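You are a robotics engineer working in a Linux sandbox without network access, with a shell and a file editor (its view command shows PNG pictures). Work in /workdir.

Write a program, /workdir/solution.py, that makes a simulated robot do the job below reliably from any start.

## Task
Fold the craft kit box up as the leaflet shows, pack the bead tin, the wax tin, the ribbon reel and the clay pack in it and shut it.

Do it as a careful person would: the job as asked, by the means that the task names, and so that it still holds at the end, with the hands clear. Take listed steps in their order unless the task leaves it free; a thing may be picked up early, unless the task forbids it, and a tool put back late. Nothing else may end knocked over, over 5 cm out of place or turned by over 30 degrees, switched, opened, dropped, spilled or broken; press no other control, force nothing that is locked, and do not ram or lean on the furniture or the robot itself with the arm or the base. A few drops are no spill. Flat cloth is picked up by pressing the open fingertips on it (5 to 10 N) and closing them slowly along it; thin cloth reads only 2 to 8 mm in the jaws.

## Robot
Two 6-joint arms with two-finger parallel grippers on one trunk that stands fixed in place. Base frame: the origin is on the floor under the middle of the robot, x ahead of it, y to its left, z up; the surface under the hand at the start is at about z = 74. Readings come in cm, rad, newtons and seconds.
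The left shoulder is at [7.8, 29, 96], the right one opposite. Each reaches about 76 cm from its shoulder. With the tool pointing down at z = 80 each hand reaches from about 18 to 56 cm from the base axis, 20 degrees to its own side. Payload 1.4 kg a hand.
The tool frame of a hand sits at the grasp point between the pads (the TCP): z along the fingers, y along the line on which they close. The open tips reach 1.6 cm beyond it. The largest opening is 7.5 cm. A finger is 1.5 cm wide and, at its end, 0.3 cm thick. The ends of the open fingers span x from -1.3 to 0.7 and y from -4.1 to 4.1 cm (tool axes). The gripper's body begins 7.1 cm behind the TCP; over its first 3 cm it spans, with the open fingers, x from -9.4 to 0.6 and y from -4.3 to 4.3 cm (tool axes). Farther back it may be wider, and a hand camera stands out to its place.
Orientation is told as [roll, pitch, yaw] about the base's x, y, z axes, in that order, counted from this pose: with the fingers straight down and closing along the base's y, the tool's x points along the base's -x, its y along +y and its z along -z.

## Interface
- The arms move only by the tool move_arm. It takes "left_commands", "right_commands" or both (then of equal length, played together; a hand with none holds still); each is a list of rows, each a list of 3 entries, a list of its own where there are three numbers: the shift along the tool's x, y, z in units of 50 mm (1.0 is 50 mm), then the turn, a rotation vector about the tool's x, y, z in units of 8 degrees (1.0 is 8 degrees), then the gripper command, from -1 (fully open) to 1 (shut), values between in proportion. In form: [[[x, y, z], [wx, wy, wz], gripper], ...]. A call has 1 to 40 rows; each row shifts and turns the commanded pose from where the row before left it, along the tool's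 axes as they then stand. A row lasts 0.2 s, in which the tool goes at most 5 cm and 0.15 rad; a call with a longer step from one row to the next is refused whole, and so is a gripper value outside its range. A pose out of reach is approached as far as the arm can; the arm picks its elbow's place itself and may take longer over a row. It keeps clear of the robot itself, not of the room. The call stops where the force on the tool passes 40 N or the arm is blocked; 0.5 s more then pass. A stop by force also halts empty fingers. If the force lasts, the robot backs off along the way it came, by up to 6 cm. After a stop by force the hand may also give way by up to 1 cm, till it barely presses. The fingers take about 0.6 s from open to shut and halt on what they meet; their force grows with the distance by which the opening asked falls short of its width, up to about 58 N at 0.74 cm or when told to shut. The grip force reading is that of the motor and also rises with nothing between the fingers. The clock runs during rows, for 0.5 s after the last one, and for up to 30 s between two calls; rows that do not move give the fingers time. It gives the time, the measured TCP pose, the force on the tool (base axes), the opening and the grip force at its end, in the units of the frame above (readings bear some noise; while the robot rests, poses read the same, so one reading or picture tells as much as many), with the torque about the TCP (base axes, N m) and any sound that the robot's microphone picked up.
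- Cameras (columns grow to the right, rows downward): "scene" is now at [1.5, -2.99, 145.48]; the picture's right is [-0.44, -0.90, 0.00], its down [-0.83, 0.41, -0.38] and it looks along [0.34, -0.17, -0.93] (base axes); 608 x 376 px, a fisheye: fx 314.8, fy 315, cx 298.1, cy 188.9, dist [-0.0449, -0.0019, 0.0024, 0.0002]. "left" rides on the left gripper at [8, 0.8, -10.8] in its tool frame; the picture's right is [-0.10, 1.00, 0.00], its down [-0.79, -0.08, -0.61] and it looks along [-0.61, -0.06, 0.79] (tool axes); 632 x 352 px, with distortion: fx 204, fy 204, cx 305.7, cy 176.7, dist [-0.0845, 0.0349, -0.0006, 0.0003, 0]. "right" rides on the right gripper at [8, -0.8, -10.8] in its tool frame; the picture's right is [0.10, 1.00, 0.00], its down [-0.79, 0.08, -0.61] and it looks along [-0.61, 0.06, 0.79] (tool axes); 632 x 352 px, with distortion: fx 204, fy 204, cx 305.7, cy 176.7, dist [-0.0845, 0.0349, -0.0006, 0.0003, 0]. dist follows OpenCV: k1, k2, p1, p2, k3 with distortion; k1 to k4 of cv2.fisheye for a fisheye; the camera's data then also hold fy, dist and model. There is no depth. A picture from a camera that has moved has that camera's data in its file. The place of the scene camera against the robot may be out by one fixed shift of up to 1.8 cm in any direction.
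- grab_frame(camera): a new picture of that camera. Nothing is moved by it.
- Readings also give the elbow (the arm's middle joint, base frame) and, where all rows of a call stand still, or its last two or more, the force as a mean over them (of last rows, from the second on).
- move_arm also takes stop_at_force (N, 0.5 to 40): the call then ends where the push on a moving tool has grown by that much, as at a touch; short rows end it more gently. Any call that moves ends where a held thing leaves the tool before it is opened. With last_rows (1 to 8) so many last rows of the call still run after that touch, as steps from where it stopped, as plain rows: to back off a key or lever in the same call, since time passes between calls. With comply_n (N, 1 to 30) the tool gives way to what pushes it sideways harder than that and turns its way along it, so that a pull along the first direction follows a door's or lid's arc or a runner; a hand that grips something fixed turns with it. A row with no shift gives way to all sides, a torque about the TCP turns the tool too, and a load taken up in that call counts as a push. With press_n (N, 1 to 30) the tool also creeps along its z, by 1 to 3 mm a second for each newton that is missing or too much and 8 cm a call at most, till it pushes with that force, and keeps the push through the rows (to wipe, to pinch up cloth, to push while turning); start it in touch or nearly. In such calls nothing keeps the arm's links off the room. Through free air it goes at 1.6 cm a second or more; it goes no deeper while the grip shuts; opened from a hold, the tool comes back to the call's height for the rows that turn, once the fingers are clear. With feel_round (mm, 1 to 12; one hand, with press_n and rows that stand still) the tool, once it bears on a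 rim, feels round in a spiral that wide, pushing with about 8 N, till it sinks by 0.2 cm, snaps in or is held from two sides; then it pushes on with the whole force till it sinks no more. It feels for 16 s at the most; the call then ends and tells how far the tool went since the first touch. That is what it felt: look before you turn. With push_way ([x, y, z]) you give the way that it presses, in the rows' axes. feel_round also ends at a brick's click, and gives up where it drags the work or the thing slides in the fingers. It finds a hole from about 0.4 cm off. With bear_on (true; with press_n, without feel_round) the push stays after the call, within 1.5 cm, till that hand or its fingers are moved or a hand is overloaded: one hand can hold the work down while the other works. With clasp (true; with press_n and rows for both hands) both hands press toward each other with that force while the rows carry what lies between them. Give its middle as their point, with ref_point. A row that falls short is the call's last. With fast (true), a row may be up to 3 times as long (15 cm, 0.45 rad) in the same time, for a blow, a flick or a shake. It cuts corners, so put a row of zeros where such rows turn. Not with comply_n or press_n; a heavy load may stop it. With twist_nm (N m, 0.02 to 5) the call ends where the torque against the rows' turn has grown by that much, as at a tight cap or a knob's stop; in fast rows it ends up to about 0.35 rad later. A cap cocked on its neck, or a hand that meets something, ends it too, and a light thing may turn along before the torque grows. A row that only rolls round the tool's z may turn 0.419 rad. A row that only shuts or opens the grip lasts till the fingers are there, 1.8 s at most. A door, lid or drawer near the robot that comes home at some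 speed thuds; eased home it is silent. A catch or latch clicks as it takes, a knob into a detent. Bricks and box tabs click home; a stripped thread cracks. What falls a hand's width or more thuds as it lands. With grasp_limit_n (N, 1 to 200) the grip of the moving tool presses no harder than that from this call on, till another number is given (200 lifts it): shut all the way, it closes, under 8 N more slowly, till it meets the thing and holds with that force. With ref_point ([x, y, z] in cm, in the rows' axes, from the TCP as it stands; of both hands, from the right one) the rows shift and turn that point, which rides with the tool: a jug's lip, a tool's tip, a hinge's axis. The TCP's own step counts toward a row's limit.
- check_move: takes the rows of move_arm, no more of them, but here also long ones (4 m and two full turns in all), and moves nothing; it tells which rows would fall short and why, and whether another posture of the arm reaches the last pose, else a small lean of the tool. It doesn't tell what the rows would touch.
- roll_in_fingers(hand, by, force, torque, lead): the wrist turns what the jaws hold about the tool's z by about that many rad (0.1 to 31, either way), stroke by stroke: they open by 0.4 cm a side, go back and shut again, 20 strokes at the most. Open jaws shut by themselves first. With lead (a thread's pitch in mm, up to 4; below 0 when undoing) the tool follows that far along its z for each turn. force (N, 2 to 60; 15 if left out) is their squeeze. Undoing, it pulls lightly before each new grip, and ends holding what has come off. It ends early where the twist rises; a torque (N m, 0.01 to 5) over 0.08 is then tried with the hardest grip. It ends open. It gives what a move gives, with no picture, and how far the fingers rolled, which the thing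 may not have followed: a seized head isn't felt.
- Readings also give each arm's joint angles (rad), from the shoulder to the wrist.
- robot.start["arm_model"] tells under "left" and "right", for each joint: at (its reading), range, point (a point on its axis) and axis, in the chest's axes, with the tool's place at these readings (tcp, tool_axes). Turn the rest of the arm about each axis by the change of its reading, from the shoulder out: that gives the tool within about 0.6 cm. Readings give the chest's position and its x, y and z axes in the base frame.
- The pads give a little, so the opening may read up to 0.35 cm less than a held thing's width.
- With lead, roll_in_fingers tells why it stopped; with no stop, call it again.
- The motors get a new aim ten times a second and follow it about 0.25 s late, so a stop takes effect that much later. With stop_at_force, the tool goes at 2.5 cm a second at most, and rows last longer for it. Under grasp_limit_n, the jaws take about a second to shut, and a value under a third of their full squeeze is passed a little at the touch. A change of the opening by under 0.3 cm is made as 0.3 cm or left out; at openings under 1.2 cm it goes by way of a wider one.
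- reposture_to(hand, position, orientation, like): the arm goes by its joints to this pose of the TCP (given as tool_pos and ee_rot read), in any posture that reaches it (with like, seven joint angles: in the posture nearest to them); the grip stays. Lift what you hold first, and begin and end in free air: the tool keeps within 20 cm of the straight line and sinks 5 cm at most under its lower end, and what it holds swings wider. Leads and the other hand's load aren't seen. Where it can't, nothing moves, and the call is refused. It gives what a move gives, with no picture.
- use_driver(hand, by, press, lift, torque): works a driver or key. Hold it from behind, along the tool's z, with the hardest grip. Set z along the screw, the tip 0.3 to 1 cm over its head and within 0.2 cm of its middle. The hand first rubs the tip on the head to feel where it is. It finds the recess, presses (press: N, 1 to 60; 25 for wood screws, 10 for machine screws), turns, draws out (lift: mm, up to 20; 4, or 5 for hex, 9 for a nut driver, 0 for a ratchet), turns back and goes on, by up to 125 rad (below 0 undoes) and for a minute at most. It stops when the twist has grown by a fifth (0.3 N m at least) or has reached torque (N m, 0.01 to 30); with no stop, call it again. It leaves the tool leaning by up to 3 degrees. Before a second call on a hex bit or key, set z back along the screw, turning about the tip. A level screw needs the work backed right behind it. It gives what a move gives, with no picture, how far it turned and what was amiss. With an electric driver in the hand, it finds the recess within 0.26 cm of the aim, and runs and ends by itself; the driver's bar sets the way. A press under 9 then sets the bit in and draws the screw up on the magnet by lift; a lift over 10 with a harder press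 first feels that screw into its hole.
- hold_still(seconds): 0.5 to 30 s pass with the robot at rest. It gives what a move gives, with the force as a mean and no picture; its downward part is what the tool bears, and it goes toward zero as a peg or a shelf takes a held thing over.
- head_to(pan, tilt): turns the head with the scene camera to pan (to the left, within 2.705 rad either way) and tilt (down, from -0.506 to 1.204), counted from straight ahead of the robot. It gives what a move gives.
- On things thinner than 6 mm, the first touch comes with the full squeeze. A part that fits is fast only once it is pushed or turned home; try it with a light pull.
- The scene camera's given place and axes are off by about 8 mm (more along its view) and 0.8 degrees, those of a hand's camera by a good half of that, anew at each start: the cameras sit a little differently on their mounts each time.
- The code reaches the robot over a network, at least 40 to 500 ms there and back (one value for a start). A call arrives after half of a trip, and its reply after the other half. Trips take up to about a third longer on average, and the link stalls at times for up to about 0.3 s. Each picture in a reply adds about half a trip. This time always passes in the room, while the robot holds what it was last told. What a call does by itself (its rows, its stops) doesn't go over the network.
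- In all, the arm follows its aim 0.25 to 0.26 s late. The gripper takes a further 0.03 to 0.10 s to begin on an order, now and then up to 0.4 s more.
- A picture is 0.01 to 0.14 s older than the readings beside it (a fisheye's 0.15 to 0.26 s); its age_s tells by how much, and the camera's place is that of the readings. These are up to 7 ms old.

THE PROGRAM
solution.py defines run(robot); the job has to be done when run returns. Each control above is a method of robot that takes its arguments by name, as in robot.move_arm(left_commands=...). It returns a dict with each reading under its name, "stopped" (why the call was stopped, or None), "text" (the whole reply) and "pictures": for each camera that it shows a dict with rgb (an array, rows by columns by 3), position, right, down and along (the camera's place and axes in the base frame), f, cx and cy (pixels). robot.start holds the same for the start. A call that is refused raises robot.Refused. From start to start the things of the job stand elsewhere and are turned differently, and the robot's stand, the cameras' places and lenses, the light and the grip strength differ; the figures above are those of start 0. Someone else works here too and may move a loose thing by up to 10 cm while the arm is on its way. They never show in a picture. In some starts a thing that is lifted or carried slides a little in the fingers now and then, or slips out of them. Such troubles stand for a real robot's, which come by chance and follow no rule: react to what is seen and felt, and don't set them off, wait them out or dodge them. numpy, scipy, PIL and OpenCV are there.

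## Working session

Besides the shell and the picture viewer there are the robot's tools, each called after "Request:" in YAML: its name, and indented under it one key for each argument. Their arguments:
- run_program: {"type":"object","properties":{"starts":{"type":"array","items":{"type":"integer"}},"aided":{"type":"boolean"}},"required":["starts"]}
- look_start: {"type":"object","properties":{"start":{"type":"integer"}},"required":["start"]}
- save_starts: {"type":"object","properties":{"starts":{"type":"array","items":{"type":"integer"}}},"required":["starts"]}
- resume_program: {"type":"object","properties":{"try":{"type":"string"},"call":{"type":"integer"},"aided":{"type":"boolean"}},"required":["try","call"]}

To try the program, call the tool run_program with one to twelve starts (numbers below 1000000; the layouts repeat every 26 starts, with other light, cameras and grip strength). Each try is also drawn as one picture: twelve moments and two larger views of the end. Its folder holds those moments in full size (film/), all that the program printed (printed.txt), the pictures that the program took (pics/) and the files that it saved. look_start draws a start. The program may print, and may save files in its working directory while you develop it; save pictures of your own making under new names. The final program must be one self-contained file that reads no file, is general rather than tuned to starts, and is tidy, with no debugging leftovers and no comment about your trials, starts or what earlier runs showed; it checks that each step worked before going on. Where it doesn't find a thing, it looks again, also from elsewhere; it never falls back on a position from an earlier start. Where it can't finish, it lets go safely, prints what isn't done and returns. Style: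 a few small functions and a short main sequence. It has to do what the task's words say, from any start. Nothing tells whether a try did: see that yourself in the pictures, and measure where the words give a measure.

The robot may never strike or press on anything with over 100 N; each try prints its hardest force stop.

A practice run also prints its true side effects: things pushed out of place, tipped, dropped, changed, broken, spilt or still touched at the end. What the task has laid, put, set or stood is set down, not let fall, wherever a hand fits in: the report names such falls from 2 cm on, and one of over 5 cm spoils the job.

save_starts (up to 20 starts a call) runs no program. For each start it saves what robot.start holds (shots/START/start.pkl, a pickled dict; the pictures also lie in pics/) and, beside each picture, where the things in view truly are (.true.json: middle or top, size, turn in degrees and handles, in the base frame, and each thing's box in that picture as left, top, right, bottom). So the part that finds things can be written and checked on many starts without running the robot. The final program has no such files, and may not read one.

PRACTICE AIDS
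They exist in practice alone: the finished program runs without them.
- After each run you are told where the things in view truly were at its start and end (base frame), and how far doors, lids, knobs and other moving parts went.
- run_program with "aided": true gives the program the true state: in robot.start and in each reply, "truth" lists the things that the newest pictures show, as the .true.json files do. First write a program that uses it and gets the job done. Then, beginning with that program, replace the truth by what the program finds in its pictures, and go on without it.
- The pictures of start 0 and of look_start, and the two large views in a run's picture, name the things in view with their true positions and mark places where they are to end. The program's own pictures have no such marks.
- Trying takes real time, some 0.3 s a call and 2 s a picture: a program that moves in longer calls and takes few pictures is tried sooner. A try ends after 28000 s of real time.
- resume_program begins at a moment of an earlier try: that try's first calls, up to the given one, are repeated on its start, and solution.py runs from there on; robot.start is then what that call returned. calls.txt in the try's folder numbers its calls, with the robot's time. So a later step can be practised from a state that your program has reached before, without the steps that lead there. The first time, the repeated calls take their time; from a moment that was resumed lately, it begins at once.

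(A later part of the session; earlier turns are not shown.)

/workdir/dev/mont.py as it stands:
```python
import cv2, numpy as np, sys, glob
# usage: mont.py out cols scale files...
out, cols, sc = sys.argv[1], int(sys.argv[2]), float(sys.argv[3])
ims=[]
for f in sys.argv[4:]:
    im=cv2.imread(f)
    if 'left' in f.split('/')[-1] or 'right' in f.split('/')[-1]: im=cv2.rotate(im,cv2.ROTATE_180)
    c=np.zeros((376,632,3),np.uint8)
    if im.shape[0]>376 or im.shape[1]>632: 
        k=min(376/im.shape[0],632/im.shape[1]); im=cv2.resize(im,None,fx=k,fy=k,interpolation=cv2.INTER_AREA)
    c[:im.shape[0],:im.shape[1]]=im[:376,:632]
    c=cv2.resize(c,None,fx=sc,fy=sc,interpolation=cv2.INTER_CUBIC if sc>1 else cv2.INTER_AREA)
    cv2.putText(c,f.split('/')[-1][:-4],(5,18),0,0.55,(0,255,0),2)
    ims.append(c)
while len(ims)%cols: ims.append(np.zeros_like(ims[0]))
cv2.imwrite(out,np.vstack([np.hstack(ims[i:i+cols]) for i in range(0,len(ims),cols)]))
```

```bash
cd /workdir; for s in 41 42 50; do echo "#### $s"; sed -n '/   items/,$p' runs/065_start$s/log.txt | grep -v "look.*True" | cut -c1-170; done; echo "#### 47"; sed -n '/== down/,$p' runs/065_start47/log.txt | grep -v "look.*True" | cut -c1-170; echo "#### 33";  sed -n '/== ears/,/== tuck/p' runs/065_start33/log.txt | cut -c1-170
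```

```text
#### 41
   items 0.5,-5.3,1.2 -3.6,4.5,1.2 -4.2,-3.6,1.2 4.1,2.7,1.2
== pack c647 t1469 real 2264
   seen 24.5+-0.0
   slide l4 45,20,174 46,12,224 46,13,224
   slide l0 46,13,224 40,15,244 40,16,245
   plans l2:(1,10) r2:(60,0,0,24)
 swung c672 [40.7 15.4 y-116] B90 L55 lbe90 rbe90
 tucked c678 #147 39.8,15.9,244.6 [40.7 15.9 y-115] B86 L84 tk108
 shut c689 t1556 #149 [41.0 16.5 y-117] L88 tk90
   seen 88.1+86.4
 shut c696 t1573 #151 [41.0 16.5 y-117] 
   blame l 0.4,0.5,1.9,0.8,1.6,-1.7
   seen 88.5+86.8
 shut c702 t1587 #153 [41.0 16.5 y-117] 
   blame l 0.1,0.5,1.8,0.8,1.6,1.3
   seen 89.0+84.0
 shut c708 t1601 #155 [41.0 16.5 y-117] 
   blame l 0.4,0.6,1.7,0.9,1.6,-1.7
   seen 89.2+85.5
== shut c709 t1607 real 2443
last [41.0 16.5 y-117] 
end real 2444
#### 42
   items 4.3,3.6,1.2 -1.2,2.2,1.2 3.1,-3.3,1.2 -1.4,-5.2,1.2
== pack c631 t1472 real 2263
   seen 21.6+-0.1
   slide l0 49,13,199 40,9,249 40,9,249
   plans l0:(1,0) r2:(60,-12,0,12)
 swung c649 [39.9 9.3 y-113] B90 L57 rbe90
 tucked c655 #138 39.4,10.6,248.0 [39.6 10.3 y-111] B88 L83 tk110
 shut c666 t1545 #140 [39.5 10.3 y-111] tk92
   seen 87.7+82.9
 shut c673 t1562 #142 [39.5 10.3 y-111] L85
   blame l 0.3,0.6,1.8,0.8,1.6,1.5
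   seen 87.5+83.2
 shut c679 t1575 #144 [39.5 10.3 y-111] 
   blame l 0.5,0.6,1.7,0.8,1.6,-1.4
   seen 87.6+83.9
 shut c685 t1588 #146 [39.5 10.3 y-111] rw97
   blame l 0.3,0.6,1.6,0.9,1.6,1.0
   seen 87.8+83.1
 shut c691 t1601 #148 [39.5 10.3 y-111] 
   blame l 0.5,0.5,1.8,0.8,1.6,-1.7
   seen 87.8+84.2
== shut c692 t1607 real 2442
last [39.5 10.3 y-111] 
end real 2443
#### 50
   items 2.1,-2.9,1.2 -2.9,3.1,1.2 -4.2,-3.8,1.2 2.1,2.4,1.2
== pack c508 t1116 real 1796
   seen 24.3+-0.0
   slide l2 44,25,-22 37,12,-82 37,11,-82
   plans l0:(1,0) r2:(60,0,0,24)
 swung c526 [36.4 11.7 y-83] B90 L58 lbe90
 tucked c532 #120 37.2,11.2,-82.8 [36.2 11.6 y-82] L81 tk110
 shut c543 t1182 #122 [35.7 12.5 y-83] B87 L88 tk90
   seen 86.8+88.8
 shut c550 t1197 #124 [35.7 12.5 y-83] T84 I95
   blame l 0.5,0.5,1.9,0.7,1.6,-0.9
   seen 87.3+88.7
== shut c551 t1202 real 1945
last [35.7 12.5 y-83] 
end real 1946
#### 47
== down c521 t1298 real 2094
   sighted 522 scene wax tin 10 False 57.2,-4.9,43.9 true 50.5,-4.1,75.3 y42
   sighted 522 scene ribbon reel 10 False 57.2,-4.9,43.9 true 64.1,-4.7,75.3 y42
   sighted 523 right wax tin 10 True 47.8,-5.1,0.0 true 50.5,-4.1,75.3 y42
   sighted 523 right ribbon reel 10 False 57.2,-4.9,43.9 true 64.1,-4.7,75.3 y42
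   sighted 524 left ribbon reel 10 False 57.2,-4.9,43.9 true 64.1,-4.7,75.3 y42
   sighted 525 scene ribbon reel 18 False 57.2,-4.9,43.9 true 64.1,-4.7,75.3 y42
   sighted 526 right ribbon reel 18 False 57.2,-4.9,43.9 true 64.1,-4.7,75.3 y42
   sighted 527 left ribbon reel 18 True 44.0,7.3,0.0 true 64.1,-4.7,75.3 y42
   sighted 529 right clay pack 3 True 55.6,-11.1,40.0 true 57.0,-11.1,75.3 y42
 pick c533 clay pack r4 (20, 3.8) True w3.8
 lay c541 clay pack (-2.2, -3.4) True
   close True -2.7,-3.3 90
   lies -2.8,-3.5 (-2.2, -3.4) -2.9,-3.4,1.2
   sighted 547 right wax tin 3 True 49.4,-4.1,0.0 true 50.5,-4.1,75.3 y42
 pick c552 wax tin r0 (10, 4.2) False w3.0
   sighted 554 scene ribbon reel 10 False 44.0,7.3,0.0 true 64.1,-4.7,75.3 y42
   sighted 555 right ribbon reel 10 False 44.0,7.3,0.0 true 64.1,-4.7,75.3 y42
   sighted 556 left ribbon reel 10 True 43.6,7.3,0.0 true 64.1,-4.7,75.3 y42
   sighted 558 right wax tin 3 True 58.2,-7.3,0.0 true 59.1,-7.5,75.3 y45
 pick c562 wax tin r5 (30, 4.2) True w4.1
 lay c570 wax tin (-2.2, 3.4) True
   close True -1.9,3.6 121
   lies -3.2,3.1 (-2.2, 3.4) -3.2,3.4,1.2
   lies 2.4,-8.6 None 2.3,-31.3,1.3
   sighted 576 left ribbon reel 3 False 43.6,7.3,0.0 true 64.1,-4.6,75.3 y42
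 pick c576 ribbon reel l0 (10, 4.6) False w7.5
   sighted 578 scene ribbon reel 10 False 43.6,7.3,0.0 true 64.1,-4.6,75.3 y42
   sighted 579 right ribbon reel 10 False 43.6,7.3,0.0 true 64.1,-4.6,75.3 y42
   sighted 580 left ribbon reel 10 True 43.8,7.1,0.0 true 64.1,-4.6,75.3 y42
   lies 2.4,-8.8 None 2.3,-31.3,1.3
   sighted 582 left ribbon reel 3 False 43.8,7.1,0.0 true 64.1,-4.6,75.3 y42
 pick c582 ribbon reel l0 (10, 4.6) False w7.5
   sighted 584 scene ribbon reel 10 False 43.8,7.1,0.0 true 64.1,-4.6,75.3 y42
   sighted 585 right ribbon reel 10 False 43.8,7.1,0.0 true 64.1,-4.6,75.3 y42
   sighted 586 left ribbon reel 10 True 43.8,7.7,0.0 true 64.1,-4.6,75.3 y42
   lies 2.9,-8.5 None 2.3,-31.3,1.3
   sighted 588 left ribbon reel 3 False 43.8,7.7,0.0 true 64.1,-4.6,75.3 y42
 pick c593 ribbon reel l1 (10, 4.6) False w3.0
   sighted 595 scene ribbon reel 10 False 43.8,7.7,0.0 true 64.1,-4.6,75.3 y42
   sighted 596 right ribbon reel 10 False 43.8,7.7,0.0 true 64.1,-4.6,75.3 y42
   sighted 597 left ribbon reel 10 True 45.0,9.3,0.0 true 64.1,-4.6,75.3 y42
   lies 4.9,-8.7 None 8.5,-31.2,1.3
   sighted 599 left ribbon reel 3 False 45.0,9.3,0.0 true 64.1,-4.6,75.3 y42
 pick c599 ribbon reel l2 (10, 4.6) False w7.5
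   sighted 601 scene ribbon reel 10 False 45.0,9.3,0.0 true 64.1,-4.6,75.3 y42
   sighted 602 right ribbon reel 10 False 45.0,9.3,0.0 true 64.1,-4.6,75.3 y42
   sighted 603 left ribbon reel 10 True 43.6,8.1,0.0 true 64.1,-4.6,75.3 y42
   lies 3.1,-8.2 None 8.5,-31.2,1.3
   sighted 605 right ribbon reel 3 False 43.6,8.1,0.0 true 64.1,-4.6,75.3 y42
 pick c605 ribbon reel r3 (20, 4.6) False w7.5
   sighted 607 scene ribbon reel 10 False 43.6,8.1,0.0 true 64.1,-4.6,75.3 y42
   sighted 608 right ribbon reel 10 False 43.6,8.1,0.0 true 64.1,-4.6,75.3 y42
   sighted 609 left ribbon reel 10 True 43.4,8.1,0.0 true 64.1,-4.6,75.3 y42
   lies 3.0,-8.0 None 8.5,-31.2,1.3
   sighted 611 left ribbon reel 3 False 43.4,8.1,0.0 true 64.1,-4.6,75.3 y42
 pick c616 ribbon reel l3 (10, 4.6) False w3.0
   sighted 618 scene ribbon reel 10 False 43.4,8.1,0.0 true 64.1,-4.6,75.3 y42
   sighted 619 right ribbon reel 10 False 43.4,8.1,0.0 true 64.1,-4.6,75.3 y42
   sighted 620 left ribbon reel 10 True 43.4,9.5,0.0 true 64.1,-4.6,75.3 y42
   lies 4.2,-7.3 None -4.0,-31.3,1.3
   sighted 622 left ribbon reel 3 False 43.4,9.5,0.0 true 64.1,-4.6,75.3 y42
 pick c622 ribbon reel l4 (20, 4.6) False w7.5
   sighted 624 scene ribbon reel 10 False 43.4,9.5,0.0 true 64.1,-4.6,75.3 y42
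   sighted 625 right ribbon reel 10 False 43.4,9.5,0.0 true 64.1,-4.6,75.3 y42
   sighted 626 left ribbon reel 10 True 43.0,8.9,0.0 true 64.1,-4.6,75.3 y42
   lies 3.5,-7.2 None -4.0,-31.3,1.3
   sighted 628 left ribbon reel 3 False 43.0,8.9,0.0 true 64.1,-4.6,75.3 y42
 pick c628 ribbon reel l4 (20, 4.6) False w7.5
   sighted 630 scene ribbon reel 10 False 43.0,8.9,0.0 true 64.1,-4.6,75.3 y42
   sighted 631 right ribbon reel 10 False 43.0,8.9,0.0 true 64.1,-4.6,75.3 y42
   sighted 632 left ribbon reel 10 True 43.2,8.5,0.0 true 64.1,-4.6,75.3 y42
   lies 3.3,-7.6 None -4.0,-31.3,1.3
   sighted 634 right ribbon reel 3 False 43.2,8.5,0.0 true 64.1,-4.6,75.3 y42
 pick c639 ribbon reel r5 (30, 4.6) False w3.0
   sighted 641 scene ribbon reel 10 False 43.2,8.5,0.0 true 64.1,-4.6,75.3 y42
   sighted 642 right ribbon reel 10 False 43.2,8.5,0.0 true 64.1,-4.6,75.3 y42
   sighted 643 left ribbon reel 10 True 42.8,8.3,0.0 true 64.1,-4.6,75.3 y42
   lies 2.9,-7.4 None 7.6,-32.0,1.3
   sighted 645 left ribbon reel 3 False 42.8,8.3,0.0 true 64.1,-4.6,75.3 y42
 pick c645 ribbon reel l6 (20, 4.6) False w7.5
   sighted 647 scene ribbon reel 10 False 42.8,8.3,0.0 true 64.1,-4.6,75.3 y42
   sighted 648 right ribbon reel 10 False 42.8,8.3,0.0 true 64.1,-4.6,75.3 y42
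   sighted 649 left ribbon reel 10 True 43.0,8.5,0.0 true 64.1,-4.6,75.3 y42
   lies 3.2,-7.4 None 7.6,-32.0,1.3
   sighted 651 right ribbon reel 3 False 43.0,8.5,0.0 true 64.1,-4.6,75.3 y42
 pick c651 ribbon reel r5 (20, 4.6) False w7.5
   sighted 653 scene ribbon reel 10 False 43.0,8.5,0.0 true 64.1,-4.6,75.3 y42
   sighted 654 right ribbon reel 10 False 43.0,8.5,0.0 true 64.1,-4.6,75.3 y42
   sighted 655 left ribbon reel 10 True 42.8,8.3,0.0 true 64.1,-4.6,75.3 y42
   lies 2.9,-7.4 None 7.6,-32.0,1.3
   sighted 657 right ribbon reel 3 False 42.8,8.3,0.0 true 64.1,-4.6,75.3 y42
 pick c662 ribbon reel r6 (20, 4.6) False w3.0
   sighted 664 scene ribbon reel 10 False 42.8,8.3,0.0 true 64.1,-4.6,75.3 y42
   sighted 665 right ribbon reel 10 False 42.8,8.3,0.0 true 64.1,-4.6,75.3 y42
   sighted 666 left ribbon reel 10 True 42.6,8.3,0.0 true 64.1,-4.6,75.3 y42
   lies 2.8,-7.2 None 13.4,-29.9,1.3
   sighted 668 left ribbon reel 3 False 42.6,8.3,0.0 true 64.1,-4.6,75.3 y42
 pick c668 ribbon reel l7 (30, 4.6) False w7.5
   sighted 670 scene ribbon reel 10 False 42.6,8.3,0.0 true 64.1,-4.6,75.3 y42
   sighted 671 right ribbon reel 10 False 42.6,8.3,0.0 true 64.1,-4.6,75.3 y42
   sighted 672 left ribbon reel 10 False 42.6,8.3,0.0 true 64.1,-4.6,75.3 y42
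   sighted 673 scene ribbon reel 18 False 42.6,8.3,0.0 true 64.1,-4.6,75.3 y42
   sighted 674 right ribbon reel 18 False 42.6,8.3,0.0 true 64.1,-4.6,75.3 y42
   sighted 675 left ribbon reel 18 False 42.6,8.3,0.0 true 64.1,-4.6,75.3 y42
   sighted 676 scene ribbon reel 32 False 42.6,8.3,0.0 true 64.1,-4.6,75.3 y42
   sighted 677 right ribbon reel 32 False 42.6,8.3,0.0 true 64.1,-4.6,75.3 y42
   sighted 678 left ribbon reel 32 True 67.8,16.5,0.0 true 64.1,-4.6,75.3 y42
   sighted 680 left ribbon reel 3 False 67.8,16.5,0.0 true 64.1,-4.6,75.3 y42
 pick c680 ribbon reel l18 (38, 4.6) False w7.5
   sighted 682 scene ribbon reel 10 False 67.8,16.5,0.0 true 64.1,-4.6,75.3 y42
   sighted 683 right ribbon reel 10 False 67.8,16.5,0.0 true 64.1,-4.6,75.3 y42
   sighted 684 left ribbon reel 10 False 67.8,16.5,0.0 true 64.1,-4.6,75.3 y42
   sighted 685 scene ribbon reel 18 False 67.8,16.5,0.0 true 64.1,-4.6,75.3 y42
   sighted 686 right ribbon reel 18 False 67.8,16.5,0.0 true 64.1,-4.6,75.3 y42
   sighted 687 left ribbon reel 18 True 67.8,16.5,0.0 true 64.1,-4.6,75.3 y42
FAILED the ribbon reel is not packed
last [37.9 15.1 y29] lbe86
end real 2455
#### 33
== ears c215 t512 real 918
   plans l14:(1,87,[18]) r6:(1,-3,30,30)
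   look 53 r True -0.2,-0.6,0.1,0.0 {'RS': '88/82'}
 raised c234 #54 52.5,10.3,-1.0 71,9,5 [52.3 10.8 y-1] F73 T6 I5 LS89
   STOP 255 stopped in row 5 (right hand): the held thing left the tool; the commanded pose is now the measured one
   look 55 lrs True 0.6,-0.3,0.3,0.0 {'T': '77/69', 'I': '101/108'}
 lock c265 t604 #55 [52.7 11.3 y0] F90 T70 I108 LS91 lfe90 RS88 rfe90
   look 56 l True 0.5,-0.3,0.3,0.0 {'T': '76/69', 'I': '102/108'}
   look 57 ls True 0.6,-0.2,0.1,0.0 {'T': '79/70', 'I': '100/107'}
 seat_tabs c272 t621 #57 [52.7 11.3 y0] 
   blame l 0.4,1.0,1.0,1.1,1.6,0.4
   look 58 l True 0.6,-0.1,0.2,0.0 {'T': '78/70', 'I': '100/107'}
   look 59 ls True 0.6,-0.2,0.1,0.0 {'T': '78/70', 'I': '100/107'}
 seat_tabs c278 t631 #59 [52.7 11.3 y0] 
   blame l 0.4,0.9,1.2,1.1,1.6,0.9
   look 60 l True 0.5,-0.2,0.1,0.0 {'T': '76/70', 'I': '101/107'}
   look 61 ls True 0.7,-0.2,0.2,0.0 {'T': '78/70', 'I': '100/107'}
 seat_tabs c284 t641 #61 [52.7 11.3 y0] 
   blame l 0.4,1.0,1.0,1.1,1.6,-0.1
== front c284 t641 real 1140
   look 62 l True 0.6,-0.1,0.3,0.0 {'T': '76/70'}
   slide l2 53,11,0 40,3,50 40,4,50
   plans l27:(1,87,(10,20,30,45,60,72,80,60,32)
 tip c298 t678 #65 [38.9 5.4 y51] I105 B27
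== back c298 t678 real 1201
   look 67 ls True 0.2,-0.1,1.4,0.0 {'F': '89/52', 'T': '72/52', 'I': '99/60', 'LS': '90/83'}
   slide l0 39,5,51 43,6,121 42,6,121
   look 68 r False 0.2,-0.1,1.4,0.0 {'F': '89/52', 'T': '72/52', 'I': '99/60', 'LS': '90/83'}
   look 69 rs True 0.2,-0.3,1.0,0.0 {'F': '89/52', 'T': '72/52', 'I': '99/60', 'LS': '90/83'}
   look 70 rs True 0.2,-0.1,1.0,0.0 {'F': '89/51', 'T': '72/52', 'I': '99/59', 'LS': '90/82'}
   slide r0 42,6,121 40,0,111 40,1,113
   look 71 l True 0.0,0.2,0.4,0.0 {'F': '89/51', 'T': '71/52', 'I': '99/59', 'LS': '90/82'}
   look 72 ls True 0.3,0.1,0.4,0.0 {'F': '89/51', 'I': '98/59', 'LS': '90/82'}
 catch c326 t757 #72 [39.4 0.5 y112] F51 T52 I60 B23 LS82 lfe86 RS82 rfe85
   blame l 0.3,0.8,1.7,0.8,1.7,-0.9
   look 73 r False 0.3,0.1,0.4,0.0 {'F': '89/51', 'T': '73/52', 'I': '98/59', 'LS': '90/82'}
   look 74 rs True 0.2,-0.0,0.5,0.0 {'F': '89/51', 'T': '73/52', 'I': '98/59', 'LS': '90/82'}
   look 75 rs True 0.2,0.2,1.5,0.0 {'F': '89/50', 'T': '73/52', 'I': '98/59', 'LS': '90/81'}
   slide r0 40,1,112 49,6,132 49,6,134
   look 76 l True -0.1,0.0,1.0,0.0 {'LS': '90/81'}
   look 77 ls True 0.1,0.3,1.4,0.0 {'LS': '90/81'}
 catch c347 t817 #77 [48.8 6.0 y132] rw6
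   look 78 l True 0.0,0.3,1.1,0.0 {'LS': '90/81'}
   look 79 ls True 0.0,0.3,1.1,-3.0 {'LS': '90/81'}
 catch c358 t847 #79 [48.0 4.2 y134 t3] B19 rw34
   look 80 r False 0.0,0.3,1.1,-3.0 {'F': '90/50', 'T': '76/52', 'I': '95/59', 'LS': '90/81'}
   look 81 rs True 0.1,0.3,1.5,-3.0 {'F': '90/50', 'T': '76/52', 'I': '95/59', 'LS': '90/81'}
   look 82 rs True 0.4,-0.1,-0.1,0.0 {'F': '90/50', 'T': '76/52', 'I': '95/59', 'LS': '90/81'}
   slide r0 48,5,135 46,3,125 46,3,125
   look 83 l True 0.4,-0.3,-0.0,0.0 {'I': '95/59', 'LS': '90/81'}
   look 84 ls True 0.4,0.1,0.6,0.0 {'I': '94/59', 'LS': '90/81'}
 catch c379 t903 #84 [46.1 2.8 y125] B22 rw92
   look 85 r False 0.4,0.1,0.6,0.0 {'F': '90/50', 'T': '77/52', 'I': '94/59', 'LS': '90/81'}
   look 86 rs True 0.4,0.1,0.6,0.0 {'F': '90/50', 'T': '77/52', 'I': '94/59', 'LS': '90/81'}
   look 87 rs True 0.3,-0.1,0.9,0.0 {'F': '90/50', 'T': '77/52', 'I': '94/58', 'LS': '90/81'}
   slide r0 46,3,126 46,3,116 46,3,116
   look 88 l True 0.2,-0.1,1.0,0.0 {'I': '94/58', 'LS': '90/81'}
   look 89 ls True -0.0,0.2,0.5,0.0 {'I': '94/58', 'LS': '90/81'}
 catch c400 t963 #89 [46.1 2.8 y115] lw17 rbe86
   look 90 l True -0.1,0.2,0.3,0.0 {'LS': '90/81'}
   look 91 ls True -0.2,0.3,1.0,0.0 {'LS': '90/81', 'lw': '45/33'}
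 catch c411 t993 #91 [46.5 2.7 y114] lw33
   look 92 l True -0.2,0.3,1.0,0.0 {'LS': '90/81', 'lw': '43/33'}
   look 93 ls True 0.2,0.4,0.9,0.0 {'LS': '90/81'}
 catch c422 t1021 #93 [46.3 2.6 y114] lw83
   look 94 l True 0.1,0.4,0.8,0.0 {'LS': '90/81'}
   look 95 ls True 0.3,0.3,1.0,0.0 {'LS': '90/81'}
 overfold c431 t1046 #95 [46.3 2.6 y114] lw94
   look 96 l True 0.4,0.2,1.1,0.0 {'LS': '90/81'}
   STOP 438 stopped in row 2 (left hand): the held thing left the tool; the commanded pose is now the measured one
   blame l -0.0,0.5,2.2,0.4,1.5,0.4
   HALTED c438 stopped in row 2 (le
   look 97 s True 0.3,-0.3,-0.1,0.0 {'tk': '7/21', 'LS': '90/81'}
   look 98 l True 0.2,-0.3,0.6,0.0 {'tk': '13/21', 'LS': '90/81'}
   STOP 450 stopped in row 2 (left hand): the held thing left the tool; the commanded pose is now the measured one
   blame l 0.0,0.5,2.2,0.4,1.5,0.4
   HALTED c450 stopped in row 2 (le
   look 99 s True 0.3,-0.1,-0.1,0.0 {'LS': '90/81'}
   look 100 r False 0.3,-0.1,-0.1,0.0 {'F': '90/50', 'T': '81/52', 'I': '91/58', 'LS': '90/81'}
   look 101 rs True 0.4,-0.2,-0.1,0.0 {'F': '90/50', 'T': '81/52', 'I': '91/58', 'LS': '90/81'}
   look 102 rs True 0.3,-0.2,-0.2,0.0 {'F': '90/50', 'T': '81/52', 'I': '91/58', 'LS': '90/81'}
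   slide r0 47,3,114 37,3,84 37,3,84
   plans l16:(-2,-1,20)
   look 103 l True 0.4,-0.1,0.5,0.0 {'T': '81/52', 'LS': '90/81'}
   look 104 ls True 0.9,-0.2,0.7,0.0 {'T': '81/52', 'LS': '90/81'}
 catch c475 t1170 #104 [37.0 2.9 y83] tk59
   look 105 s False 0.9,-0.2,0.7,0.0 {'F': '90/50', 'T': '81/52', 'I': '91/58'}
   blame l -0.0,0.5,2.2,0.1,1.5,-0.0
   HALTED c477 the box is not seen
   look 106 s False 0.9,-0.2,0.7,0.0 {'F': '90/50', 'T': '81/52', 'I': '91/58'}
   HALTED c478 the box is not seen
   look 107 s False 0.9,-0.2,0.7,0.0 {'F': '90/50', 'T': '81/52', 'I': '91/58'}
   HALTED c479 the box is not seen
   look 108 s False 0.9,-0.2,0.7,0.0 {'F': '90/50', 'T': '81/52', 'I': '91/58'}
   HALTED c480 the box is not seen
   look 109 s False 0.9,-0.2,0.7,0.0 {'F': '90/50', 'T': '81/52', 'I': '91/58'}
   HALTED c481 the box is not seen
   look 110 s False 0.9,-0.2,0.7,0.0 {'F': '90/50', 'T': '81/52', 'I': '91/58'}
   HALTED c482 the box is not seen
   look 111 s False 0.9,-0.2,0.7,0.0 {'F': '90/50', 'T': '81/52', 'I': '91/58'}
   HALTED c483 the box is not seen
   look 112 s False 0.9,-0.2,0.7,0.0 {'F': '90/50', 'T': '81/52', 'I': '91/58'}
   HALTED c484 the box is not seen
   look 113 s False 0.9,-0.2,0.7,0.0 {'F': '90/50', 'T': '81/52', 'I': '91/58'}
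   HALTED c485 the box is not seen
   look 114 s False 0.9,-0.2,0.7,0.0 {'F': '90/50', 'T': '81/52', 'I': '91/58'}
   HALTED c486 the box is not seen
   look 115 s False 0.9,-0.2,0.7,0.0 {'F': '90/50', 'T': '81/52', 'I': '91/58'}
   HALTED c487 the box is not seen
   look 116 s False 0.9,-0.2,0.7,0.0 {'F': '90/50', 'T': '81/52', 'I': '91/58'}
   HALTED c488 the box is not seen
   look 117 s False 0.9,-0.2,0.7,0.0 {'F': '90/50', 'T': '81/52', 'I': '91/58'}
   HALTED c489 the box is not seen
   look 118 s False 0.9,-0.2,0.7,0.0 {'F': '90/50', 'T': '81/52', 'I': '91/58'}
   HALTED c490 the box is not seen
   look 119 s False 0.9,-0.2,0.7,0.0 {'F': '90/50', 'T': '81/52', 'I': '91/58'}
   HALTED c491 the box is not seen
   look 120 s False 0.9,-0.2,0.7,0.0 {'F': '90/50', 'T': '81/52', 'I': '91/58'}
   HALTED c492 the box is not seen
   look 121 s False 0.9,-0.2,0.7,0.0 {'F': '90/50', 'T': '81/52', 'I': '91/58'}
   HALTED c493 the box is not seen
   look 122 s False 0.9,-0.2,0.7,0.0 {'F': '90/50', 'T': '81/52', 'I': '91/58'}
   HALTED c494 the box is not seen
   look 123 s False 0.9,-0.2,0.7,0.0 {'F': '90/50', 'T': '81/52', 'I': '91/58'}
   HALTED c495 the box is not seen
   look 124 s False 0.9,-0.2,0.7,0.0 {'F': '90/50', 'T': '81/52', 'I': '91/58'}
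   HALTED c496 the box is not seen
   look 125 s False 0.9,-0.2,0.7,0.0 {'F': '90/50', 'T': '81/52', 'I': '91/58'}
   HALTED c497 the box is not seen
   look 126 s False 0.9,-0.2,0.7,0.0 {'F': '90/50', 'T': '81/52', 'I': '91/58'}
   HALTED c498 the box is not seen
   look 127 s False 0.9,-0.2,0.7,0.0 {'F': '90/50', 'T': '81/52', 'I': '91/58'}
   HALTED c499 the box is not seen
   look 128 s False 0.9,-0.2,0.7,0.0 {'F': '90/50', 'T': '81/52', 'I': '91/58'}
   HALTED c500 the box is not seen
   look 129 s False 0.9,-0.2,0.7,0.0 {'F': '90/50', 'T': '81/52', 'I': '91/58'}
   HALTED c501 the box is not seen
   look 130 s False 0.9,-0.2,0.7,0.0 {'F': '90/50', 'T': '81/52', 'I': '91/58'}
   HALTED c502 the box is not seen
   look 131 s False 0.9,-0.2,0.7,0.0 {'F': '90/50', 'T': '81/52', 'I': '91/58'}
   HALTED c503 the box is not seen
   look 132 s False 0.9,-0.2,0.7,0.0 {'F': '90/50', 'T': '81/52', 'I': '91/58'}
   HALTED c504 the box is not seen
== tuck c504 t1179 real 2044
```

```bash
cd /workdir; for s in 41 42 50; do echo "#### $s"; sed -n '/== down/,/== pack/p' runs/065_start$s/log.txt | grep -v "look.*True" | cut -c1-130; done; grep -h "   items" runs/06[345]_*/log.txt | sed 's/,1\.[0-9]//g' | awk '{printf "%s %s %s %s | ", $2,$3,$4,$5} END {print ""}'
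```

```text
#### 41
== down c511 t1213 real 1962
   sighted 514 left bead tin 3 True 55.9,-6.0,0.0 true 55.4,-5.7,75.3 y136
 pick c518 bead tin l7 (30, 4.8) True w4.7
 lay c526 bead tin (3.6, -3.4) True
   close True 4.3,-3.4 146
   lies 4.8,-3.5 (3.6, -3.4) 5.0,-3.7,1.2
   slide l2 59,33,214 46,15,154 46,16,154
   sighted 540 right wax tin 3 True 63.7,-12.0,0.0 true 62.3,-12.4,75.3 y136
 pick c544 wax tin r5 (30, 4.2) True w4.0
 lay c552 wax tin (-2.2, 3.4) True
   close True -2.4,3.8 26
   lies -2.0,4.4 (-2.2, 3.4) -2.0,4.3,1.2
   slide l0 46,16,154 46,18,164 46,18,164
   sighted 565 left ribbon reel 3 True 61.7,1.8,0.0 true 62.2,1.2,75.3 y136
 pick c569 ribbon reel l10 (45, 4.6) True w4.9
 lay c577 ribbon reel (-2.2, -3.4) True
   close True -0.4,-3.1 15
   lies -0.7,-3.4 (-2.2, -3.4) -0.8,-3.4,1.2
 draw c585 [58.  -6.  46.1] [-3.4 -2.2  0. ] true 58.6,-6.9,74.5 y136
 draw c588 [57.7 -6.4 47.2] [-3.5 -1.4  0. ] true 58.6,-6.9,74.5 y136
 draw c590 [57.7 -6.4 47.2] [-3.5 -1.4  0. ] true 58.6,-6.9,74.5 y136
 draw c592 [57.7 -6.4 47.2] [-3.5 -1.4  0. ] true 58.6,-6.9,74.5 y136
   slide l0 47,18,164 46,21,174 46,21,175
   plans r48:(3.6,3.4)
   sighted 603 right clay pack 3 True 64.7,-6.6,140.0 true 65.4,-6.8,75.3 y136
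 pick c607 clay pack r38 (45, 5.6) True w5.6
 lay c615 clay pack (3.6, 3.4) True
   close True 2.7,1.1 6
   lies 2.4,1.6 None 2.7,1.8,1.2
   sighted 621 left clay pack 3 True 41.8,18.6,170.0 true 43.5,18.2,75.2 y171
 pick c626 clay pack l38 (30, 3.8) False w3.0
   lies 3.3,-0.9 None 3.5,-0.8,1.2
   plans l20:(3.6,3.4)
   sighted 630 left clay pack 3 True 42.0,21.0,170.0 true 43.0,20.9,75.2 y171
 pick c634 clay pack l24 (20, 5.6) True w5.6
 lay c642 clay pack (3.6, 3.4) True
   close True 3.6,3.0 75
   lies 3.9,2.6 (3.6, 3.4) 4.1,2.7,1.2
   items 0.5,-5.3,1.2 -3.6,4.5,1.2 -4.2,-3.6,1.2 4.1,2.7,1.2
== pack c647 t1469 real 2264
#### 42
== down c540 t1302 real 2066
   slide l1 55,15,219 49,15,199 49,15,199
   sighted 551 left clay pack 3 True 40.5,-21.3,140.0 true 40.2,-20.6,75.3 y140
 pick c555 clay pack l12 (38, 3.8) True w3.8
 lay c564 clay pack (-2.2, -3.4) True
   close True -1.5,-4.5 91
   lies -1.7,-5.0 (-2.2, -3.4) -1.4,-4.9,1.2
   slide l0 50,15,199 49,12,199 49,13,200
   sighted 578 right bead tin 3 True 53.5,-19.7,0.0 true 53.8,-19.4,75.3 y140
 pick c582 bead tin r5 (30, 4.8) True w4.7
 lay c590 bead tin (3.6, 3.4) True
   close True 3.9,3.7 160
   lies 4.3,3.6 (3.6, 3.4) 4.3,3.6,1.2
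   sighted 596 left wax tin 3 True 46.5,-13.5,0.0 true 46.4,-13.3,75.3 y140
 pick c600 wax tin l5 (30, 4.2) True w4.1
 lay c608 wax tin (-2.2, 3.4) True
   close True -1.8,2.6 160
   lies -1.5,2.3 (-2.2, 3.4) -1.2,2.3,1.2
   sighted 614 right ribbon reel 3 True 47.3,-26.5,0.0 true 47.7,-26.8,75.3 y140
 pick c618 ribbon reel r5 (30, 4.6) True w4.9
 lay c626 ribbon reel (3.6, -3.4) True
   close True 3.2,-3.5 160
   lies 3.3,-3.1 (3.6, -3.4) 3.1,-3.3,1.2
   items 4.3,3.6,1.2 -1.2,2.2,1.2 3.1,-3.3,1.2 -1.4,-5.2,1.2
== pack c631 t1472 real 2263
#### 50
== down c389 t870 real 1495
   slide l0 31,33,-62 43,27,-22 43,27,-22
   sighted 399 left clay pack 3 True 36.1,-20.5,170.0 true 35.3,-19.4,75.3 y173
 pick c404 clay pack l19 (38, 5.6) False w3.0
   sighted 408 left clay pack 3 True 36.1,-16.3,150.0 true 34.8,-15.3,75.3 y146
 pick c412 clay pack l27 (30, 3.8) True w3.9
 lay c420 clay pack (3.6, 3.4) True
   close True 2.9,2.5 92
   lies 2.5,2.3 (3.6, 3.4) 2.3,2.1,1.2
   sighted 426 left bead tin 3 True 47.3,-9.7,0.0 true 46.3,-8.7,75.3 y163
 pick c430 bead tin l5 (30, 4.8) True w4.6
 lay c438 bead tin (3.6, -3.4) True
   close True 2.7,-2.7 22
   lies 2.2,-3.1 (3.6, -3.4) 2.1,-2.9,1.2
   sighted 444 left wax tin 3 False 37.3,-10.1,0.0 true 38.8,-2.9,75.3 y124
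 pick c444 wax tin l3 (20, 4.2) False w7.5
   sighted 448 left wax tin 3 True 40.1,-2.9,0.0 true 38.8,-2.9,75.3 y124
 pick c452 wax tin l0 (10, 4.2) True w4.1
 lay c460 wax tin (-2.2, 3.4) True
   close True -2.5,3.1 22
   lies -2.8,3.2 (-2.2, 3.4) -2.8,3.2,1.2
   sighted 466 left ribbon reel 3 True 44.9,-18.9,0.0 true 43.6,-17.9,75.3 y163
 pick c470 ribbon reel l7 (38, 4.6) True w4.9
 lay c478 ribbon reel (-2.2, -3.4) True
   close False -2.2,-3.4 90
   lies -4.3,-4.1 None -4.2,-3.7,1.2
   slide l0 44,27,-23 43,24,-23 44,25,-22
   sighted 491 left ribbon reel 3 True 38.1,22.6,0.0 true 37.4,22.9,75.2 y22
 pick c496 ribbon reel l11 (10, 4.6) False w7.5
   lies -4.0,-4.3 None -4.1,-3.7,1.2
   sighted 500 left ribbon reel 3 True 38.5,22.0,0.0 true 37.9,22.5,75.2 y23
 pick c505 ribbon reel l19 (10, 4.6) False w7.5
   lies -3.3,-4.4 (-2.2, -3.4) -4.2,-3.8,1.2
   items 2.1,-2.9,1.2 -2.9,3.1,1.2 -4.2,-3.8,1.2 2.1,2.4,1.2
== pack c508 t1116 real 1796
3.1,-3.2 -2.6,3.6 3.3,3.6 -2.7,-3.2 | -3.1,-4.4 -0.7,2.5 4.0,4.0 4.1,-4.4 | 2.7,-3.0 -2.6,-3.5 3.2,3.2 -2.5,3.4 | 3.4,-3.9 -1.5,2.5 3.7,2.8 -2.5,-3.7 | 3.1,-3.2 -1.8,2.6 3.2,3.1 -3.7,-3.9 | 3.2,-3.4 -2.9,-3.3 2.7,3.2 -3.0,3.3 | -2.0,-4.4 3.1,2.9 -3.5,2.9 3.3,-3.7 | 2.9,2.4 -2.5,2.5 1.8,-3.7,2.2 -2.0,-4.1 | 2.5,-3.8 -2.9,-3.5 2.3,3.0 -3.3,2.6 | 2.9,-3.7 -3.3,3.1 2.5,3.0 -3.1,-3.8 | 3.2,2.7 2.4,-3.5 -2.2,2.7 -3.4,-4.2 | 3.1,3.6 -1.7,-3.4 -2.2,3.7 3.4,-3.0 | -3.1,3.6 -2.3,-4.0 2.8,3.7 2.2,-2.4 | -2.2,-2.9,2.1 -2.4,4.2 2.5,-2.7 4.1,3.9 | 3.3,-3.4 -2.7,3.4 3.5,3.7 -2.5,-3.0 | 3.6,4.0 -3.3,-3.7 3.6,-1.9 -1.1,3.3 | -1.4,-4.2 -2.1,2.5 16.7,4.3 2.8,2.5 | 2.9,-3.4 -1.5,-2.6 3.3,3.2 -2.6,4.1 | 2.5,-3.6 -2.7,3.3 2.1,3.4 -3.1,-4.0 | 3.3,-3.5 -2.7,3.2 2.1,3.2 -3.0,-2.8 | 4.3,-4.1 -2.2,4.4 4.4,3.7 -1.9,-2.7 | 3.1,3.0 -3.1,3.8 4.5,-2.9 -2.7,-3.5 |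 -0.7,-4.0 -0.9,3.1 3.9,3.1 4.8,-3.7 | -2.2,3.7 3.5,-3.6 3.9,2.7 -2.0,-3.4 | 3.9,-2.8 -2.3,4.0 -1.6,-2.6 3.6,4.1 | 2.5,4.2 -2.9,3.6 2.2,-2.4 -2.7,-3.8 | 3.9,3.3 -3.1,3.3 4.1,-3.6 -3.0,-3.4 | 4.0,-2.5 -3.7,3.6 -1.6,-3.6 3.8,3.4 | 0.5,-5.3 -3.6,4.5 -4.2,-3.6 4.1,2.7 | 4.3,3.6 -1.2,2.2 3.1,-3.3 -1.4,-5.2 | 2.5,-3.7 -2.7,3.5 3.4,3.6 -2.8,-3.4 | 2.1,-2.9 -2.9,3.1 -4.2,-3.8 2.1,2.4 | 
```

```bash
cd /workdir; R=runs/065_start47; python3 dev/mont.py tmp/m.png 2 1.0 $R/seek522s.jpg $R/seek523r.jpg $R/seek524l.jpg $R/seek578s.jpg; cat dev/p2_model.py | sed -n 1,50p
```

```text
# ---------------------------------------------------------------- the box

CARD = 0.3


def across(points):
    """A panel that is the same on both sides of the blank's middle line."""
    return points + [(u, -v) for u, v in reversed(points)]


# The flat blank: u runs from the front to the lid, v to the left. Each panel: parent, point and axis of its crease, outline.
PANELS = {
    'base': (None, None, None, across([(-7.65, 8.65), (7.65, 8.65)])),
    'front': ('base', (-7.65, 0), (0, 1), across([(-12.45, 8.75), (-7.65, 8.75)])),
    'top': ('front', (-12.45, 0), (0, 1), across([(-13.14, 8.4), (-12.45, 8.4)])),
    'inner': ('top', (-13.14, 0), (0, 1), across([(-17.7, 8.35), (-13.14, 8.35)])),
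    'back': ('base', (7.65, 0), (0, -1), across([(7.65, 8.6), (12.45, 8.6)])),
    'lid': ('back', (12.45, 0), (0, -1), across([(12.45, 8.2), (26.75, 8.2)])),
    'tuck': ('lid', (26.75, 0), (0, -1), across([(26.75, 7.5), (30.8, 6.5)])),
}
for s, name in ((1, 'left'), (-1, 'right')):
    for part, parent, point, axis, outline in (
            ('side', 'base', (0, 8.65), (s, 0), [(-7.32, 8.65), (7.32, 8.65), (7.32, 13.45), (-7.32, 13.45)]),
            ('front ear', name + ' side', (-7.32, 0), (0, 1), [(-7.32, 8.9), (-7.32, 13.35), (-12.2, 13.35), (-13.15, 12.4), (-13.15, 8.9)]),
            ('back ear', name + ' side', (7.32, 0), (0, -1), [(7.32, 8.9), (7.32, 13.35), (11.8, 13.35), (12.7, 12.4), (12.7, 8.9)]),
            ('wing', 'lid', (0, 8.2), (s, 0), [(12.8, 8.2), (14.5, 10.3), (16, 11.5), (17.8, 12.1), (25.1, 12.1), (26.2, 8.2)])):
        PANELS[f'{name} {part}'] = (parent, (point[0], s * point[1]), axis, [(u, s * v) for u, v in outline])


def edge_points():
    """Points along the edges of the flat panels, with the edge's direction and the panel's number."""
    rows = []
    for n, (_, _, _, outline) in enumerate(PANELS.values()):
        corners = np.pad(outline, ((0, 0), (0, 1)))
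        for a, b in zip(corners, np.roll(corners, -1, 0)):
            count = max(int(np.linalg.norm(b - a) / 0.55), 1)
            rows += [(*(a + (b - a) * (i + 0.5) / count), *unit(b - a), n) for i in range(count)]
    rows = np.array(rows)
    return rows[:, :3], rows[:, 3:6], rows[:, 6].astype(int)


def lineage(panel):
    return [panel] + lineage(PANELS[panel][0]) if panel else []


SIDES = {1: 'left side', -1: 'right side'}
WALLS = [panel for panel in PANELS if panel != 'base']
EDGES, SPARSE = edge_points(), 7
```

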